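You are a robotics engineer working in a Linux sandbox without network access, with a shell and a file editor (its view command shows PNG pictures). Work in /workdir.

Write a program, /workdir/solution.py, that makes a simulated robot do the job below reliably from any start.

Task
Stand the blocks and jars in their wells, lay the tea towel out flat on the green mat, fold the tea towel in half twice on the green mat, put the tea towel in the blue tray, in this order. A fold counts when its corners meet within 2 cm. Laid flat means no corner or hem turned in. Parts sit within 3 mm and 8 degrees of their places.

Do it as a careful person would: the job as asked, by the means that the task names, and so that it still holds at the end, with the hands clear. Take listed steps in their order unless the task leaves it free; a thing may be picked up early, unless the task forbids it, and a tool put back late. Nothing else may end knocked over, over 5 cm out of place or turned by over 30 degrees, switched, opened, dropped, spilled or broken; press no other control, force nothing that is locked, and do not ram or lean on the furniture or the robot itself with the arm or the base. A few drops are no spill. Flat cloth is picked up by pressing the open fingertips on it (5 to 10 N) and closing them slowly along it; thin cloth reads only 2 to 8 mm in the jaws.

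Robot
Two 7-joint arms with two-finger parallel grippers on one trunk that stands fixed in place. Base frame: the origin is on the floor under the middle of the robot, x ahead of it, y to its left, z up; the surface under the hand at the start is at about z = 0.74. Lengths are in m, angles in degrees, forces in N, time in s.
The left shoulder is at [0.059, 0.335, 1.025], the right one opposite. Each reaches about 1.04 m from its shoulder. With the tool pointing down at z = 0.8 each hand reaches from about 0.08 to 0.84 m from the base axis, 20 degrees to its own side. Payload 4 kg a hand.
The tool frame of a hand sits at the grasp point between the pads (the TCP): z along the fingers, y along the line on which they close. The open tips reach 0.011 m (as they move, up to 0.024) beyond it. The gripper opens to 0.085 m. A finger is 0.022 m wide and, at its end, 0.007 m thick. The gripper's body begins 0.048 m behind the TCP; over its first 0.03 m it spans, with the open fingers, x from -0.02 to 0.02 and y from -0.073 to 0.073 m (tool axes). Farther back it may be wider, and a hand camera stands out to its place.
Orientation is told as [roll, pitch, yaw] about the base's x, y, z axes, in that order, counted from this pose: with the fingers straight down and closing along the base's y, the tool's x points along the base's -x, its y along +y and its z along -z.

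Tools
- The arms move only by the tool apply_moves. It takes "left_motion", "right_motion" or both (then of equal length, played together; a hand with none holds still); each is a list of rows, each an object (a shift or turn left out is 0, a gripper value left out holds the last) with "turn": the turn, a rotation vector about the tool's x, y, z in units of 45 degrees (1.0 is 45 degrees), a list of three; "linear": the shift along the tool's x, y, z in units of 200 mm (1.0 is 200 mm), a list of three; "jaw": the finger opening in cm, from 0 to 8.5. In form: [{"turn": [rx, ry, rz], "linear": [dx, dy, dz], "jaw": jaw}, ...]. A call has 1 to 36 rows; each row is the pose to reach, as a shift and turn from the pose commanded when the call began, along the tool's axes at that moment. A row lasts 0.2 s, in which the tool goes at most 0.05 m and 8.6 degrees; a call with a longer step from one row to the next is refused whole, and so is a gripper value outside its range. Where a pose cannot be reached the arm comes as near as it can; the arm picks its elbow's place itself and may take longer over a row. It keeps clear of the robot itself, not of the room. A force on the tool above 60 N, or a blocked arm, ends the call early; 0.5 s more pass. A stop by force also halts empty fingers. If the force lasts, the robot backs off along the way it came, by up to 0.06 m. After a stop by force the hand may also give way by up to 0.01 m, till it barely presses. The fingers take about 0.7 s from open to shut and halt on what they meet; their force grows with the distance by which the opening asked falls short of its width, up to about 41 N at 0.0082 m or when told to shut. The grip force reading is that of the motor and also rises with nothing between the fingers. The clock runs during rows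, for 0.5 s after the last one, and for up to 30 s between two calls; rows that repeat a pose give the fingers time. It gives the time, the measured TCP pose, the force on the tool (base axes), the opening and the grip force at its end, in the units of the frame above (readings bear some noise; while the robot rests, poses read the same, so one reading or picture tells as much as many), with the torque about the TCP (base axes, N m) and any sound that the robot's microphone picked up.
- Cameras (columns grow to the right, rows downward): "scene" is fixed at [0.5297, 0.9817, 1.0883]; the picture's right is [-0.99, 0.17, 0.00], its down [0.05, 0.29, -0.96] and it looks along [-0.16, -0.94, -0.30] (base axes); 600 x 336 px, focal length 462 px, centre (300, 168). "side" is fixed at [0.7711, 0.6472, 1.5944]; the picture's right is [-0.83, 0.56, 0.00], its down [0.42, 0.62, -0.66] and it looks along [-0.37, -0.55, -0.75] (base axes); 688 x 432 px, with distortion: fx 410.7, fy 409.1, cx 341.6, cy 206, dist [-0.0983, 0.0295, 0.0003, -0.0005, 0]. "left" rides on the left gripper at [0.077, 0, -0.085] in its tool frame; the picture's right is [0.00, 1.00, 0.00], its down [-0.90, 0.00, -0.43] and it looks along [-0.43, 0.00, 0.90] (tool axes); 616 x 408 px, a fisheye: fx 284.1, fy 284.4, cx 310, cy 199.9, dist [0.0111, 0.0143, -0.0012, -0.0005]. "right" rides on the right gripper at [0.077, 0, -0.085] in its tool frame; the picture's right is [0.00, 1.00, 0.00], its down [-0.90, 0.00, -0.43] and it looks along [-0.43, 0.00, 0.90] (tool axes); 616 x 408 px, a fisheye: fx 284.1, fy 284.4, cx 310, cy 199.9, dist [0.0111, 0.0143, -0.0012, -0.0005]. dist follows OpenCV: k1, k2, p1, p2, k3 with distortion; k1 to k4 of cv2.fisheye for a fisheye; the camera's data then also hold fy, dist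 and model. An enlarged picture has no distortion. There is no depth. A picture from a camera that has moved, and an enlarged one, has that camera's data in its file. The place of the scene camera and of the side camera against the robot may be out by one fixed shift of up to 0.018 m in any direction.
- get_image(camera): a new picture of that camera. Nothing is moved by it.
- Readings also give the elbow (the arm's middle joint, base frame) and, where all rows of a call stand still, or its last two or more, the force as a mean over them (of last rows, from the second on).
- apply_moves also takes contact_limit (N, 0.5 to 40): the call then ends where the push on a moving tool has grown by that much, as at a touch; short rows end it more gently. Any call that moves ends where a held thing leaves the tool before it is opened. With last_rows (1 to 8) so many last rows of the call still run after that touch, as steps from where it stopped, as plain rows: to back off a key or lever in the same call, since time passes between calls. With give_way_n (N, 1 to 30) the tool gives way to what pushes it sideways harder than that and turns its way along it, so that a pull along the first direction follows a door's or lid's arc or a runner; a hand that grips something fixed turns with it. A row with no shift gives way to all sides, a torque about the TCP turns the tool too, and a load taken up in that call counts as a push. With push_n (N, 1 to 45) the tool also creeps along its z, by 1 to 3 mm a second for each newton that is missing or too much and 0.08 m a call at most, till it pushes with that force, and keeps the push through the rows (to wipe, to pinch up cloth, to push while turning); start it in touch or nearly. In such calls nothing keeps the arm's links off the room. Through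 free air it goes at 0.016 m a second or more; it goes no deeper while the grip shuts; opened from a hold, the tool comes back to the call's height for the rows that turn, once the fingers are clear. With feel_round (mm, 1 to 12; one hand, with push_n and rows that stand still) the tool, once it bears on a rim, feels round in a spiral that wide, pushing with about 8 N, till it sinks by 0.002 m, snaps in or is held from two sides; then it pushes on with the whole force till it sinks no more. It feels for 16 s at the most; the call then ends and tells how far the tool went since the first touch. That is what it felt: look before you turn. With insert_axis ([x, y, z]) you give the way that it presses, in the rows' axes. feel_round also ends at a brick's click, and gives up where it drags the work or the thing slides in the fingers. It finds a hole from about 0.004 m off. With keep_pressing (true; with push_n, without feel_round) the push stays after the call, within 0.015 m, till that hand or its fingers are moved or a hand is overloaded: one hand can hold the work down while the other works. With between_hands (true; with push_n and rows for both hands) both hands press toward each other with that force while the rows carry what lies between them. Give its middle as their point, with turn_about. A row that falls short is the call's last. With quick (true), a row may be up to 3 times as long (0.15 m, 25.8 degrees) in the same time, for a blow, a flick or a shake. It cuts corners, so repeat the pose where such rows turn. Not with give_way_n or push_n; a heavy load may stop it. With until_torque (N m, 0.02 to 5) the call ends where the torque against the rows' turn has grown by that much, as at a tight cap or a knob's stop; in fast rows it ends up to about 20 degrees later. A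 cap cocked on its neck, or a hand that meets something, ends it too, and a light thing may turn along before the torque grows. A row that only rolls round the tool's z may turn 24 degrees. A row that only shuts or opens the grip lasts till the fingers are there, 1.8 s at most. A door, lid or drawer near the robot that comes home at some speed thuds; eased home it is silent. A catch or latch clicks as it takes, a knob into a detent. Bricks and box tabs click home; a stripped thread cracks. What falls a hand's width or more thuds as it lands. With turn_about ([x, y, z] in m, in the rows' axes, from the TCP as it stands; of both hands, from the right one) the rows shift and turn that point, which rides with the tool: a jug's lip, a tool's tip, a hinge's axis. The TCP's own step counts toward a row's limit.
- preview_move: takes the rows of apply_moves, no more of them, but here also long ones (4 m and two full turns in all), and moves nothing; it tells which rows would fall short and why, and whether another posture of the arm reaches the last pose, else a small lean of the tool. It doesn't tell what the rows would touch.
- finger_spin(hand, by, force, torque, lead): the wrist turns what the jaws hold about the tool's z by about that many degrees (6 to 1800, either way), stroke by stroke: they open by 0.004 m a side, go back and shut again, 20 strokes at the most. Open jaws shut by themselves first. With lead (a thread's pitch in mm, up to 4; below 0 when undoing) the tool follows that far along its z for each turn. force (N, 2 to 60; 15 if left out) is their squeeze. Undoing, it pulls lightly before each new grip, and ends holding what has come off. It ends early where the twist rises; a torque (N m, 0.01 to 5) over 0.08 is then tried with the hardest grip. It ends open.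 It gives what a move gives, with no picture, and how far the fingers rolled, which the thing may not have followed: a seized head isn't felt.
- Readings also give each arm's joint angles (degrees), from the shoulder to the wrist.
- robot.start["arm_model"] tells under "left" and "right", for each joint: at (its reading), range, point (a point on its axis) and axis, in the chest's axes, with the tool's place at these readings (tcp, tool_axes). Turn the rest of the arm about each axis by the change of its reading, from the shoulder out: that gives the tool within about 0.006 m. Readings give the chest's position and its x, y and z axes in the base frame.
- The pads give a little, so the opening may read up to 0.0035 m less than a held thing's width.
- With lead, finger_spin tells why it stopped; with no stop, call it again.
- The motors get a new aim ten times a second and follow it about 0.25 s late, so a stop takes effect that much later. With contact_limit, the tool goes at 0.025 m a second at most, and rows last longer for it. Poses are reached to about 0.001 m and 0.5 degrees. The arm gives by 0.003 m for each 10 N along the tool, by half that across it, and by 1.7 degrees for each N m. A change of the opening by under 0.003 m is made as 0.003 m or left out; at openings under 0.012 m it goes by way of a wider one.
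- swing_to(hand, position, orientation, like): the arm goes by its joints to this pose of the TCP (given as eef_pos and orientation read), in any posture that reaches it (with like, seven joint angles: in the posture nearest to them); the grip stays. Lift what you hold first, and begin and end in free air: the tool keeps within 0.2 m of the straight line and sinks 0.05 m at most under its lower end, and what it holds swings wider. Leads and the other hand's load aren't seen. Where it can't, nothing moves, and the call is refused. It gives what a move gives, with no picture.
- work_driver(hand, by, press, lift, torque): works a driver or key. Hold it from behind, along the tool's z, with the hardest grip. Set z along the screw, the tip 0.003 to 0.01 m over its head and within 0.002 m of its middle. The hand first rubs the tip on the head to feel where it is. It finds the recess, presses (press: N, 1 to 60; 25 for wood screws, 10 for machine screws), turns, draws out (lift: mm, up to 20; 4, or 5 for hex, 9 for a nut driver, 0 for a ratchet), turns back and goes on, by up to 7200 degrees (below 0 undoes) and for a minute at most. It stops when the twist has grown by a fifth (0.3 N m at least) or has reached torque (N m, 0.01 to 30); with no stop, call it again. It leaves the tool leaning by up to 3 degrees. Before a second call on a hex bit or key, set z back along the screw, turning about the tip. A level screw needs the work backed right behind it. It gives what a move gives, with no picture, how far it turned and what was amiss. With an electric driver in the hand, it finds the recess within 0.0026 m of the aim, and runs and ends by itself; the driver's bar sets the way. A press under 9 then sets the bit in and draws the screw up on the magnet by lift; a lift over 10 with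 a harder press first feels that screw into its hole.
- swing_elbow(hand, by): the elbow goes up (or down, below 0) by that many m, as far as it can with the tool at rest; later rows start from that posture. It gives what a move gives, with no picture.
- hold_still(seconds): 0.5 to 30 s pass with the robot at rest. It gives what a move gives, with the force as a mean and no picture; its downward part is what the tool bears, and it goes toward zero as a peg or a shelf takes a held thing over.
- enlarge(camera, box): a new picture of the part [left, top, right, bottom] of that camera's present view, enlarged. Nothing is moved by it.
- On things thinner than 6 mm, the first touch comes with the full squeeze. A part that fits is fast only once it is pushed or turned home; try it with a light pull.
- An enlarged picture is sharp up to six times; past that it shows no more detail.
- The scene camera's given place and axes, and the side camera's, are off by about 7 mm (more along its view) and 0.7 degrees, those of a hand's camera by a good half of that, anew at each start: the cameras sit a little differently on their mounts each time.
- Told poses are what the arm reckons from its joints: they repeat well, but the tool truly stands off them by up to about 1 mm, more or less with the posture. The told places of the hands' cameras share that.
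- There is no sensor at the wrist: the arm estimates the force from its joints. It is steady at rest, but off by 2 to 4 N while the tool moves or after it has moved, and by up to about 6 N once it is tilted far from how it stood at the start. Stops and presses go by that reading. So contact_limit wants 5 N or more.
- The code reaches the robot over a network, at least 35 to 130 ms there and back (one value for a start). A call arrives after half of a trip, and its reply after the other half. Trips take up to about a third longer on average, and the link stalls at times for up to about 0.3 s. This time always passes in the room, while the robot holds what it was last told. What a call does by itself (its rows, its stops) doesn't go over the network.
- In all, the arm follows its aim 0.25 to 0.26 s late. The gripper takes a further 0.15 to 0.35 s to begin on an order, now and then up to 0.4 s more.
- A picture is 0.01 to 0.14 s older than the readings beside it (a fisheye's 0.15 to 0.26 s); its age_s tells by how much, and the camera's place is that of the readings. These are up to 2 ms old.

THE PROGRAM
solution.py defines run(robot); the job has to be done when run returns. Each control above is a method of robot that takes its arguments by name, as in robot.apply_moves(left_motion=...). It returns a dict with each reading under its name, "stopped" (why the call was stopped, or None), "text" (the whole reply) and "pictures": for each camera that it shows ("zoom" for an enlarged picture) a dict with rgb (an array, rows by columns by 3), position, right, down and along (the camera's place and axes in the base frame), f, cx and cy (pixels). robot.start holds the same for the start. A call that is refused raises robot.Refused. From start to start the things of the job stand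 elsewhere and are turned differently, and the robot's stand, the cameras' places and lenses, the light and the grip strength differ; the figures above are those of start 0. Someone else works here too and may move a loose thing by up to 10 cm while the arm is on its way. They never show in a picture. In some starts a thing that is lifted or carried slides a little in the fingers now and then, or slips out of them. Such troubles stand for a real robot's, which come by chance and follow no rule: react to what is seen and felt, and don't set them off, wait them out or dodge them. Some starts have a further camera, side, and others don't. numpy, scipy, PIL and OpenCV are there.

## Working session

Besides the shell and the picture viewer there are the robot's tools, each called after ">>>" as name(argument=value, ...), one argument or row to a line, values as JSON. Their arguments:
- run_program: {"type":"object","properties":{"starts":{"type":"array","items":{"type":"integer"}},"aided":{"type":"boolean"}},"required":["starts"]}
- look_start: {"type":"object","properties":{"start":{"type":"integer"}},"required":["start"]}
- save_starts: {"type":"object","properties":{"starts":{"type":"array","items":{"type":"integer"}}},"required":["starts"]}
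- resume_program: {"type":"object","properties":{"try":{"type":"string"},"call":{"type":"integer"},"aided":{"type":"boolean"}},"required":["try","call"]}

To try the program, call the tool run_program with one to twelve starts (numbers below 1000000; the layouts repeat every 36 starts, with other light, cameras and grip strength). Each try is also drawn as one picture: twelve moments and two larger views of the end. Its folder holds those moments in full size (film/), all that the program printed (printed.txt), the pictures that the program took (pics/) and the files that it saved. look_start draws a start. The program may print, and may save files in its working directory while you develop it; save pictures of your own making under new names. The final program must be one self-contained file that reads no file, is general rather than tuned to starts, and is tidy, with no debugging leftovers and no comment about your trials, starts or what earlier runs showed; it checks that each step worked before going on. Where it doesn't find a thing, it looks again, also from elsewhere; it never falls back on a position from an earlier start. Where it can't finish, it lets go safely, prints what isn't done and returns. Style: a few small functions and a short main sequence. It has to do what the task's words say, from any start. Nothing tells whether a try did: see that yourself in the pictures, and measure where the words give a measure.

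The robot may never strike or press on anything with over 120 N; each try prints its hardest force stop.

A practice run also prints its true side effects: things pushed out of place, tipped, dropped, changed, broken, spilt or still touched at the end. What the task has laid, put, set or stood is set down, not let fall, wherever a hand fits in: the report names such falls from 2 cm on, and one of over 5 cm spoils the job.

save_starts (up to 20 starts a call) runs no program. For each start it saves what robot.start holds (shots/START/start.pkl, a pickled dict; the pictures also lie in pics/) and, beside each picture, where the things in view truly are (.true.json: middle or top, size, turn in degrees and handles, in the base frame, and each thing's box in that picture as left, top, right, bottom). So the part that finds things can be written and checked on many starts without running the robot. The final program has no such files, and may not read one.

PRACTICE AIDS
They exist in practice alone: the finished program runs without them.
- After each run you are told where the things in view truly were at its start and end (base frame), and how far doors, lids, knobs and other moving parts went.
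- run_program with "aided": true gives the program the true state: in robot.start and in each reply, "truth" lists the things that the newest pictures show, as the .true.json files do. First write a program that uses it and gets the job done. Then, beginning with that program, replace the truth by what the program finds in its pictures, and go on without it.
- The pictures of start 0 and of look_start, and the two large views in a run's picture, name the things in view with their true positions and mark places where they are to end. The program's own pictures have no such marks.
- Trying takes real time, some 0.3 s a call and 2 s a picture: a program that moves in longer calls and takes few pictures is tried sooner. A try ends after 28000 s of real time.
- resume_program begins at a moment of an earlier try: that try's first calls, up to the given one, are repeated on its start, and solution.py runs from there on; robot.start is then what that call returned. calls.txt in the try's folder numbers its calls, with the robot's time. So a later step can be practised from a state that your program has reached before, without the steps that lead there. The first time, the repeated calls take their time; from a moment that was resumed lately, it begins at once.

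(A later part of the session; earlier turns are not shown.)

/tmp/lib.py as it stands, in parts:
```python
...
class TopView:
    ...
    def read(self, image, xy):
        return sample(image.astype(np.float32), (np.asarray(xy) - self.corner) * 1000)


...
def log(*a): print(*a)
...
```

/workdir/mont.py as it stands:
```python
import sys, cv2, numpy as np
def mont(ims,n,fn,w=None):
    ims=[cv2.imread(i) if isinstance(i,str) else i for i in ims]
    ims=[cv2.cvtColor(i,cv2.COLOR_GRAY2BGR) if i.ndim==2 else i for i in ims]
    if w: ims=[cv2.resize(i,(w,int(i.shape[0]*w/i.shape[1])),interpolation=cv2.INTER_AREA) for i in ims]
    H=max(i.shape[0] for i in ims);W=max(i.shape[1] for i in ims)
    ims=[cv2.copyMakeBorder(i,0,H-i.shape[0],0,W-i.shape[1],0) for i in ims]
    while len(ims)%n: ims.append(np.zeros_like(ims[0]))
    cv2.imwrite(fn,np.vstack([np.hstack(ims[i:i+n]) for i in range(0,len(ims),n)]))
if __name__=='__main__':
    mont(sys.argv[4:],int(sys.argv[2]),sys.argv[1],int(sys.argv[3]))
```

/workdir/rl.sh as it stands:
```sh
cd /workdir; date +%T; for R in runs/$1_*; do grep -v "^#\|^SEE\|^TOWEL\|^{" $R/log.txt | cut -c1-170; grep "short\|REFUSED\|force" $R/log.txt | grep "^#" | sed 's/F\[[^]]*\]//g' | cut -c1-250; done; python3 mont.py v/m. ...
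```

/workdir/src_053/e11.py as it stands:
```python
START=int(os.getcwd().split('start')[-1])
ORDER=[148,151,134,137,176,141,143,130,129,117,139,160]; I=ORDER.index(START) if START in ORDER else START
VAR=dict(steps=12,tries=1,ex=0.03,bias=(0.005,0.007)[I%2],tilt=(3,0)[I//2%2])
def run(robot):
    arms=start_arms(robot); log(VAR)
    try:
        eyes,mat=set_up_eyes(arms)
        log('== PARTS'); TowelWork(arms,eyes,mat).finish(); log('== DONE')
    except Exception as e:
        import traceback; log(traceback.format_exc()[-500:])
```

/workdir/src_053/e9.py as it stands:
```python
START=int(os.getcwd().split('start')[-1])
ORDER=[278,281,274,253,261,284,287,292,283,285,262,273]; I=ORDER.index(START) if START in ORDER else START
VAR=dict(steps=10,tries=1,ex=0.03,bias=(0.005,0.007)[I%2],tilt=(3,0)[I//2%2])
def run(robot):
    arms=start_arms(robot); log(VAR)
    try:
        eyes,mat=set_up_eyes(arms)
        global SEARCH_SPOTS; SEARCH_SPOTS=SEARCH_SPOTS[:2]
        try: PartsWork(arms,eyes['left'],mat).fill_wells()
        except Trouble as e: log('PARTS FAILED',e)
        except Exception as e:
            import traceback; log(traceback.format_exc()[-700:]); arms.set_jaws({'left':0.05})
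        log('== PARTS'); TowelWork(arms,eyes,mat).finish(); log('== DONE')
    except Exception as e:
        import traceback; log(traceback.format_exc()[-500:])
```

```bash
cd /workdir; for n in 069 070 071; do bash rl.sh $n; done; python3 mont.py v/m.png 6 300 runs/069_*/s*.jpg runs/07[01]_*/s*.jpg
```

```text
04:50:58
REL start [[160 -2 0] [156 2 0] [-161 3 2] [-156 -4 0]] at [500, 171] spread 321 w 85.1 35.2
REL pinched [[140 -2 1] [150 -2 14] [-148 6 2] [-142 -2 0]] at [490, 166] spread 297 w 5.2 7.8
REL peeled [[121 -2 44] [131 -2 55] [-128 5 2] [-123 -2 0]] at [471, 167] spread 264 w 4.4 5.2
REL down [[21 0 12] [31 0 21] [-29 4 2] [-23 -2 0]] at [370, 168] spread 63 w 4.4 5.2
REL off [[6 0 17] [-4 4 11] [-3 2 2] [2 -4 0]] at [345, 170] spread 18 w 79.9 80.7
REL ironed [[3 -1 11] [-4 4 6] [-2 2 2] [4 -5 0]] at [331, 170] spread 13 w 53.3 53.3
04:50:58
REL start [[160 -2 0] [156 2 0] [-161 3 2] [-156 -4 0]] at [500, 171] spread 321 w 85.1 35.2
REL pinched [[152 -8 0] [152 -4 12] [-154 9 2] [-150 2 0]] at [496, 162] spread 307 w 5.9 8.9
REL peeled [[130 -6 39] [134 -4 46] [-134 9 2] [-130 2 0]] at [476, 162] spread 273 w 4.8 7.8
REL down [[28 -3 9] [34 -2 19] [-34 6 2] [-28 -1 0]] at [374, 165] spread 70 w 4.8 7.8
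REL off [[4 -1 17] [-4 3 13] [-2 2 2] [3 -5 0]] at [344, 169] spread 17 w 80.3 80.3
REL ironed [[3 0 9] [-4 4 6] [-2 2 2] [3 -5 0]] at [344, 170] spread 13 w 53.3 53.6
04:50:59
REL start [[160 -2 0] [156 2 0] [-161 3 2] [-156 -4 0]] at [500, 171] spread 321 w 85.1 35.2
REL pinched [[142 -2 0] [130 4 0] [-138 2 2] [-133 -4 0]] at [498, 174] spread 280 w 4.4 3.3
REL tent [[118 -2 0] [105 6 0] [-114 1 2] [-110 -5 0]] at [496, 174] spread 232 w 4.4 3.3
REL hang [[12 -4 13] [18 10 42] [-16 0 15] [-13 -8 14]] at [730, 128] spread 45 w 4.1 3.3
REL touch [[12 -4 1] [-8 11 1] [-8 0 0] [4 -8 0]] at [714, 131] spread 25 w 4.1 3.3
REL down [[9 -2 1] [-11 10 0] [-3 0 0] [4 -8 0]] at [659, 132] spread 24 w 4.1 3.3
REL off [[9 -2 1] [-10 10 0] [-3 0 0] [5 -7 0]] at [659, 131] spread 23 w 35.2 35.2
```

View /workdir/v/m.png

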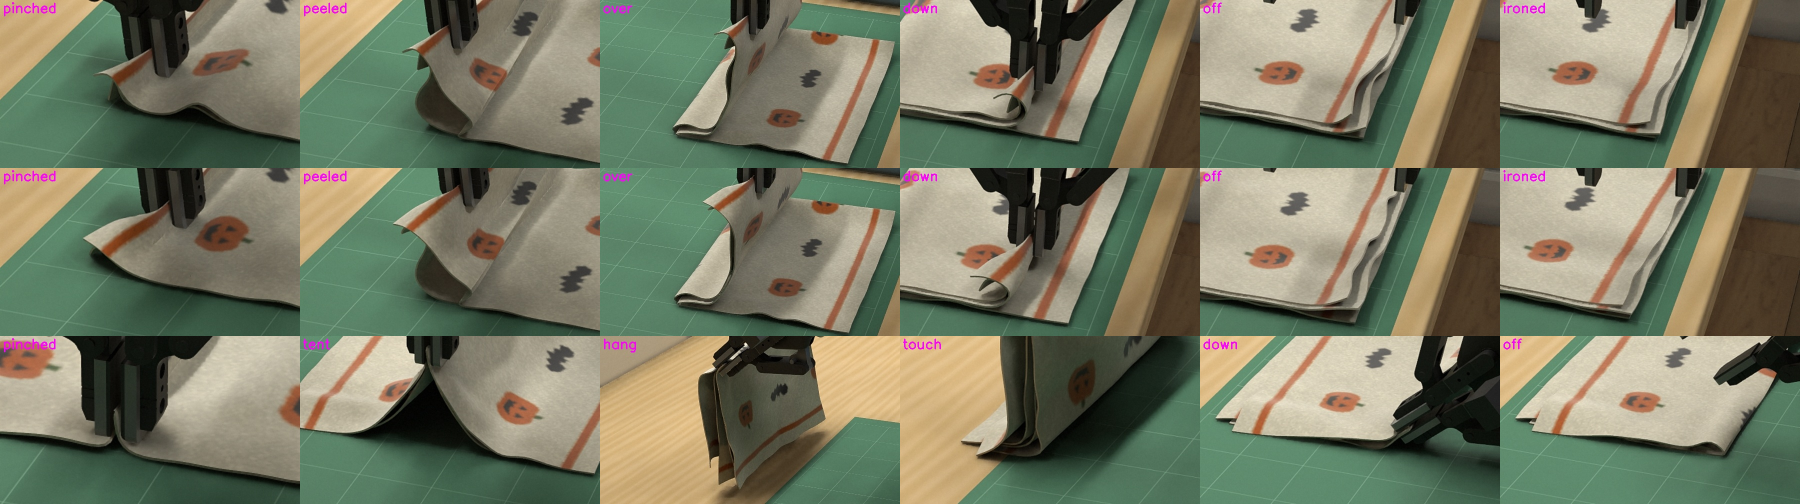

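```bash
cd /workdir; python3 - <<'E'
import cv2,numpy as np
ims=[cv2.imread('runs/065_start157/t%03d.jpg'%n) for n in (400,428,524,570,632)]
print(ims[0].shape)
cv2.imwrite('v/m.png',np.hstack([cv2.resize(i,None,fx=0.55,fy=0.55,interpolation=cv2.INTER_AREA) for i in ims]))
E
grep "^TOWEL" runs/065_start157/log.txt | tail -12 | cut -c1-100; sed -n 50,105p src/vision.py; sed -n 186,211p src/vision.py; grep -B4 -A2 "60 N" runs/065_start171/log.txt | cut -c1-230 | head -12
```

```text
(650, 670, 3)
TOWEL [[664 -102 741] [645 337 741] [346 352 742] [349 -101 746]] 1.0 0.747 | 01 439 23 453 12 299 3
TOWEL [[666 -102 741] [650 337 741] [350 355 742] [350 -98 746]] 1.0 0.747 | 01 439 23 453 12 300 30
TOWEL [[662 -101 741] [636 336 741] [338 347 742] [347 -106 746]] 0.99 0.748 | 01 437 23 453 12 298 
TOWEL [[664 -105 741] [648 334 741] [349 353 742] [349 -100 746]] 1.0 0.748 | 01 439 23 453 12 299 3
TOWEL [[665 -104 741] [650 336 741] [350 353 741] [349 -99 746]] 1.0 0.748 | 01 440 23 452 12 300 30
TOWEL [[432 -92 752] [552 189 753] [433 57 741] [461 -81 998]] 0.27 1.03 | 01 305 23 293 12 178 30 2
TOWEL [[498 25 741] [713 353 743] [528 262 746] [694 -106 743]] 0.54 0.775 | 01 392 23 403 12 206 30
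TOWEL [[655 -101 741] [632 331 741] [337 343 743] [344 -111 745]] 0.99 0.751 | 01 432 23 454 12 295 
TOWEL [[666 -90 741] [642 348 741] [348 357 743] [353 -95 745]] 0.98 0.751 | 01 438 23 452 12 294 30
TOWEL [[666 -101 741] [655 340 741] [358 356 743] [352 -95 745]] 0.99 0.747 | 01 441 23 451 12 297 3
TOWEL [[658 -100 741] [634 337 741] [336 345 742] [345 -108 746]] 0.99 0.748 | 01 437 23 453 12 298 
TOWEL [[660 -103 741] [644 338 741] [344 349 742] [345 -103 746]] 0.99 0.747 | 01 441 23 452 12 300 
class View:
    """An enlarged picture and its camera, corrected for how that truly sits on the hand."""

    def __init__(self, picture, mount=np.zeros(6), gain=np.ones(3), fingers=()):
        self.picture, self.gain = picture, np.float32(gain)
        self.rgb = picture["rgb"].astype(np.float32) * self.gain
        self.focus, self.middle = picture["f"], np.array([picture["cx"], picture["cy"]]) - 0.5
        self.remount(mount)
        self.clear = np.pad(np.ones(np.array(self.rgb.shape[:2]) - 8, np.float32), 4)
        for corners in fingers:
            self.hide(corners)
        level = np.log(cv2.GaussianBlur(self.rgb, (0, 0), 1.0) + 8.0)
        self.slopes = np.dstack(np.gradient(level, axis=(1, 0)))
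        self.fields = {}

    def hide(self, points):
        """Marks what lies behind the points' hull as not to be seen."""
        cv2.fillConvexPoly(self.clear, cv2.convexHull(np.int32(self.project(points).clip(-5000, 5000))), 0.0)

    def edges(self, blur):
        """The picture's edges as doubled normals, all of about the same strength, spread over some pixels."""
        if blur not in self.fields:
            slopes = np.stack([self.slopes[..., :3], self.slopes[..., 3:]], -1)
            power = (slopes ** 2).sum((2, 3))
            field = doubled(slopes).sum(2) / (EDGE_FLOOR ** 2 + 0.5 * (power + cv2.dilate(power, np.ones((3, 3)))))[..., None]
            self.fields[blur] = cv2.GaussianBlur(field, (0, 0), blur) * np.hypot(1, blur / 1.5)
        return self.fields[blur]

    def rings(self, radius):
        """For each pixel, how much of a circle of that radius round it is an edge."""
        span = np.arange(-int(radius) - 3, int(radius) + 4)
        edges = self.edges(round(max(radius / 4, 3)) / 2)
        offsets = np.dstack(np.meshgrid(span, span))
        distance = np.linalg.norm(offsets, axis=2, keepdims=True) + 1e-6
        ring = np.exp(-(distance - radius) ** 2)
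        kernel = np.float32(doubled(offsets / distance) * ring / ring.sum())
        return sum(cv2.filter2D(edges[..., k], -1, kernel[..., k]) for k in (0, 1))

    def pixels_at(self, points):
        """Pixels to the metre at the points' distance."""
        return self.focus / np.maximum((points - self.origin) @ self.axes[:, 2], 0.02)

    def remount(self, mount):
        told = np.column_stack([self.picture[key] for key in ("right", "down", "along")])
        self.axes, self.origin = told @ turn(mount[:3]), self.picture["position"] + told @ mount[3:]

    def project(self, points):
        local = (points - self.origin) @ self.axes
        return local[..., :2] / np.maximum(local[..., 2:], 1e-3) * self.focus + self.middle

    def on_level(self, pixels, z):
        """Where the rays through the pixels meet the level z."""
        rays = np.insert((pixels - self.middle) / self.focus, 2, 1.0, axis=-1) @ self.axes.T
        return self.origin + rays * (z - self.origin[2]) / np.minimum(rays[..., 2:], -1e-3)


class Eye:
    """The camera on a hand."""

    def __init__(self, arms, hand):
        self.arms, self.hand, self.mount, self.gain = arms, hand, np.zeros(6), np.ones(3)
        self.lens, tool = arms.robot.start["pictures"][hand], arms.pose(hand)
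        self.place = tool.axes.T @ (self.lens["position"] - tool.pos)
        self.axes = tool.axes.T @ np.column_stack([self.lens[key] for key in ("right", "down", "along")])

    def picture(self, target, half_angle):
        """An enlarged view round a point, from where the hand is."""
        tool = self.arms.pose(self.hand)
        ray = self.axes.T @ (tool.axes.T @ (target - tool.pos) - self.place)
        pixel = [self.lens["cx"], self.lens["cy"]] + self.lens["f"] * np.arccos(unit(ray)[2]) * unit(ray[:2])
        size, reach = np.array(self.lens["rgb"].shape[1::-1]), self.lens["f"] * np.radians(half_angle)
        box = [*np.clip(pixel - reach, 0, size - 40), *np.clip(pixel + reach, 40, size)]
        picture = self.arms.robot.enlarge(camera=self.hand, box=[int(side) for side in box])["pictures"]["zoom"]
        return View(picture, self.mount, self.gain, hand_boxes(tool, self.arms.width(self.hand))[:4])

    def look(self, target, yaw, distance, half_angle, slant=12.0):
        """Brings the camera to that distance from a point, `slant` degrees off the vertical, and takes a view."""
        lens = target + distance * at(-direction(yaw) * np.sin(np.radians(slant)), np.cos(np.radians(slant)))
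        pose = Pose(lens, easy_yaw(self.hand, lens, yaw, 360), jaw=WIDE)
        self.arms.travel(self.hand, reachable(self.hand, pose.moved(-pose.axes @ self.place)))
        return self.picture(target, half_angle)

# 221 mv 4s 521.4 l [0.4751 0.1783 0.7632] [0.2 0.0 162.1] F[1.6 0.6 3.3] w0.0484 g1 e[0.32 0.24 1.34]  
# 222 mv 13s 524.3 l [0.4692 0.1554 0.766] [0.0 0.5 162.0] F[0.2 1.9 10.5] w0.0104 g19 e[0.32 0.23 1.34]  
# 223 hold_still 5s 525.3   
# 224 mv 4s 526.2 l [0.4695 0.1563 0.7665] [-0.3 0.3 161.9] F[1.7 0.4 0.4] w0.0028 g6 e[0.32 0.23 1.34] stopped in row 2 (left hand): the force on the tool passed its limit a 
TROUBLE the arm did not arrive (stopped in row 2 (left hand): the force on the tool passed its limit at 60 N (the readings are from after the stop); the commanded pose is now the measured one)
# 225 mv 22s 530.4 l [0.5329 0.2383 0.7764] [0.1 -0.2 161.9] F[-0.8 -0.7 0.6] w0.0028 g6 e[0.34 0.28 1.33] | r [0.5336 0.0025 0.777] [-0.1 -0.2 -180.0] F[0.0 -1.3 -1.0] w0.0024 g27 e[0.36 -0.17 1.28]  
# 226 mv 6s 531.9 l [0.5324 0.2379 0.7768] [0.5 -0.1 161.9] F[0.0 0.2 0.2] w0.0348 g0 e[0.34 0.28 1.33] | r [0.5332 0.0022 0.7768] [0.0 -0.2 -180.0] F[-0.1 -1.8 -1.2] w0.0356 g0 e[0.36 -0.17 1.28]  
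```

View /workdir/v/m.png

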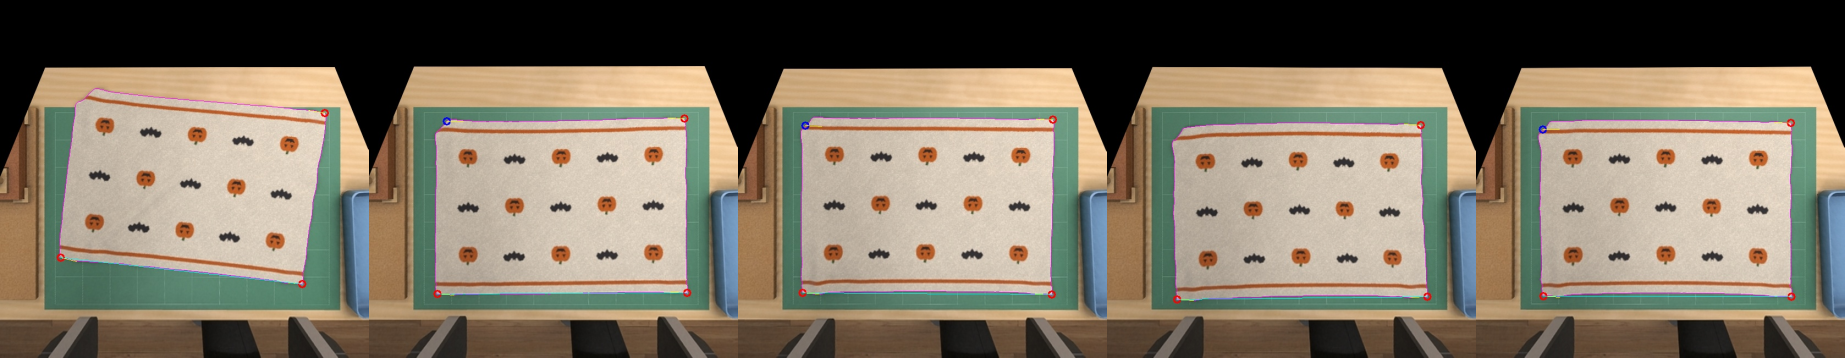

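```bash
cd /workdir; python3 - <<'E'
import glob,re,numpy as np
rows=[]
for R in sorted(glob.glob('runs/065_*'))+sorted(glob.glob('runs/044_*'))+sorted(glob.glob('runs/028_*')):
    L=open(R+'/log.txt').read()
    if '== FLAT' not in L: continue
    def tw(t): return np.array(eval(t.replace(' ',',')),float)
    pre,post=L.split('== FLAT')[:2]
    a=re.findall(r'TOWEL (\[\[.*?\]\])',pre); b=re.findall(r'TOWEL (\[\[.*?\]\])',post)
    if not a or not b: continue
    c=tw(a[-1]); d=tw(b[0])
    far=np.argsort(-c[:,0])[:2]; near=np.argsort(c[:,0])[:2]
    fl,fr=sorted(far,key=lambda i:-c[i,1]); nl,nr=sorted(near,key=lambda i:-c[i,1])
    ax=(d[fr]-d[nr])[:2]; ax/=np.linalg.norm(ax); ay=np.array([-ax[1],ax[0]])
    ls=[re.findall(r'[lr] (\[.*?\]) \[.*?\] F\[.*?\] w(\S+)',l) for l in post.split('\n') if l.startswith('#') and ' | ' in l]
    i=next(k for k,l in enumerate(ls) if float(l[0][1])<0.02)
    out=[]
    for h,(p,q) in enumerate(((fl,fr),(nl,nr))):
        pos=tw(ls[i-1][h][0])*1000; u=(c[p]-c[q])[:2]; ln=np.linalg.norm(u); u/=ln
        off=(pos[:2]-(c[p]+c[q])[:2]/2)@u
        rows.append((round(off,1),'FN'[h],R[5:8]+R[-3:],'len %.0f'%ln,'w %.1f %.1f %.1f'%tuple(float(ls[i+k][h][1])*1000 for k in (0,1,4)),'dy %.0f'%((d[p]-d[q])[:2]@ay)))
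for r in sorted(rows): print(*r)
E
```

```text
-4.1 F 028141 len 452 w 2.3 2.3 35.3 dy 3
-3.8 F 028143 len 455 w 2.4 2.4 35.2 dy 1
-2.5 N 028141 len 453 w 2.3 2.3 35.3 dy 5
-1.9 F 028139 len 456 w 2.9 2.9 34.8 dy 5
-1.8 F 065145 len 449 w 2.3 2.3 35.2 dy 5
-1.6 F 065179 len 451 w 3.2 2.3 35.6 dy 10
-1.5 F 065161 len 452 w 5.7 2.3 35.7 dy 5
-1.0 N 028139 len 453 w 2.3 2.3 35.6 dy 8
-0.6 F 065165 len 452 w 4.7 2.5 35.7 dy 9
0.5 F 028109 len 451 w 2.4 2.4 35.1 dy 5
0.5 F 028125 len 451 w 2.4 2.4 35.1 dy 7
0.6 F 028140 len 455 w 2.4 2.4 35.1 dy 7
0.7 F 028115 len 455 w 2.2 2.2 35.2 dy 4
0.7 F 065162 len 456 w 5.9 2.3 35.6 dy 6
0.8 N 065161 len 457 w 4.2 2.3 35.7 dy 5
0.9 N 028143 len 454 w 2.4 2.4 35.6 dy 7
0.9 N 065173 len 456 w 5.9 2.5 35.3 dy 4
1.1 N 065145 len 456 w 2.3 2.3 35.2 dy 4
1.2 F 065146 len 451 w 2.5 2.5 35.6 dy 6
1.2 N 065148 len 451 w 2.3 2.3 35.5 dy 5
1.2 N 065175 len 450 w 2.3 2.3 35.3 dy 2
1.3 N 065162 len 456 w 2.3 2.3 35.6 dy 2
1.4 F 065168 len 451 w 2.5 2.5 35.5 dy 10
1.4 N 065179 len 457 w 2.3 2.3 35.6 dy 3
1.5 N 065171 len 451 w 2.4 2.4 35.6 dy 5
1.6 F 044283 len 454 w 2.4 2.4 35.6 dy 3
1.7 N 065165 len 447 w 5.6 2.5 35.7 dy 7
1.7 N 065168 len 453 w 2.5 2.5 35.5 dy 17
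1.8 F 065171 len 454 w 2.4 2.4 35.6 dy 3
2.2 F 065173 len 451 w 2.8 2.8 34.7 dy -3
2.2 N 028115 len 456 w 2.2 2.2 35.2 dy 7
2.3 F 044287 len 451 w 2.5 2.5 35.5 dy 5
2.3 F 065148 len 451 w 2.3 2.3 35.5 dy 6
2.4 N 044283 len 452 w 2.4 2.4 35.6 dy 11
2.6 F 065175 len 455 w 2.3 2.3 35.6 dy -14
3.0 N 028140 len 455 w 2.7 2.7 34.8 dy 2
3.3 F 044261 len 456 w 2.5 2.5 35.7 dy 5
3.3 N 065146 len 454 w 5.6 2.5 35.3 dy 3
3.4 N 028109 len 456 w 2.4 2.4 35.1 dy -0
3.7 N 044285 len 448 w 3.2 1.9 35.2 dy 24
3.8 F 044278 len 454 w 3.1 2.4 35.7 dy -8
4.2 F 044262 len 456 w 4.5 2.1 35.1 dy 7
4.2 N 044261 len 449 w 2.5 2.5 35.7 dy 3
5.0 N 028125 len 453 w 2.4 2.4 35.1 dy -0
5.0 N 044278 len 455 w 2.7 2.7 34.7 dy 51
5.1 N 044262 len 449 w 2.1 2.1 35.1 dy 3
5.7 F 044281 len 453 w 2.3 2.3 35.3 dy 5
5.8 F 044285 len 454 w 2.4 1.9 35.2 dy -26
5.9 F 044284 len 446 w 6.9 2.1 34.8 dy 32
6.3 F 044253 len 455 w 7.4 2.0 35.1 dy -35
6.3 N 044287 len 455 w 5.3 2.5 35.5 dy 3
6.5 N 044284 len 455 w 2.4 2.4 35.7 dy 37
8.2 N 044253 len 452 w 2.7 2.7 34.7 dy 4
8.3 N 044281 len 457 w 2.7 2.7 34.9 dy -9
```

```bash
cd /workdir; ls; wc -l src/*.py; cat bx.sh; cat src/main.py; cat src/e11.py src/e9.py
```

```text
build.sh
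bx.sh
last.sh
lib.sh
mirror.sh
mm.sh
mont.py
pics
rl.sh
rows.py
runs
sh.sh
shots
solution.py
src
src_053
start0
tl.sh
v
   246 src/core.py
    99 src/dev.py
   107 src/dev0.py
    14 src/e1.py
     6 src/e10.py
     8 src/e11.py
    30 src/e12.py
    36 src/e13.py
    12 src/e14.py
    42 src/e15.py
    28 src/e2.py
    43 src/e3.py
     8 src/e4.py
    17 src/e5.py
    10 src/e6.py
    14 src/e7.py
    32 src/e8.py
    13 src/e9.py
    19 src/main.py
    32 src/off.py
   291 src/parts.py
   332 src/seeing.py
   654 src/towel.py
   257 src/vision.py
    20 src/x.py
    94 src/xlib.py
  2464 total
cd /workdir; cat src/{core,vision,seeing,parts,towel,dev,xlib,$1}.py > solution.py; python3 /tmp/names.py solution.py | head -1


# ---------------------------------------------------------------- the job

def run(robot):
    arms, to_do = Arms(robot), {"the blocks and jars": "not begun", "the tea towel": "not begun"}
    try:
        eyes, mat = set_up_eyes(arms)
        for job, do in zip(list(to_do), (lambda: PartsWork(arms, eyes[HAND], mat).fill_wells(), lambda: TowelWork(arms, eyes, mat).finish())):
            try:
                do()
                del to_do[job]
            except Trouble as trouble:
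                to_do[job] = trouble
        for hand in HANDS:
            park(arms, hand)
    except Trouble as trouble:
        print(f"Stopped: {trouble}.")
    print("\n".join(f"Not done: {job} ({reason})." for job, reason in to_do.items()) or "The job is done.")
VAR=dict(steps=16,tries=1,ex=0.03,bias=0.002,pics=1)
def run(robot):
    arms=start_arms(robot); log(VAR)
    try:
        eyes,mat=set_up_eyes(arms)
        log('== PARTS'); TowelWork(arms,eyes,mat).finish(); log('== DONE')
    except Exception as e:
        import traceback; log(traceback.format_exc()[-500:])
VAR=dict(steps=16,tries=1,ex=0.03,bias=0.002,pics=1)
def run(robot):
    arms=start_arms(robot); log(VAR)
    try:
        eyes,mat=set_up_eyes(arms)
        global SEARCH_SPOTS; SEARCH_SPOTS=SEARCH_SPOTS[:3]
        try: PartsWork(arms,eyes['left'],mat).fill_wells()
        except Trouble as e: log('PARTS FAILED',e)
        except Exception as e:
            import traceback; log(traceback.format_exc()[-700:]); arms.set_jaws({'left':0.05})
        log('== PARTS'); TowelWork(arms,eyes,mat).finish(); log('== DONE')
    except Exception as e:
        import traceback; log(traceback.format_exc()[-500:])
```

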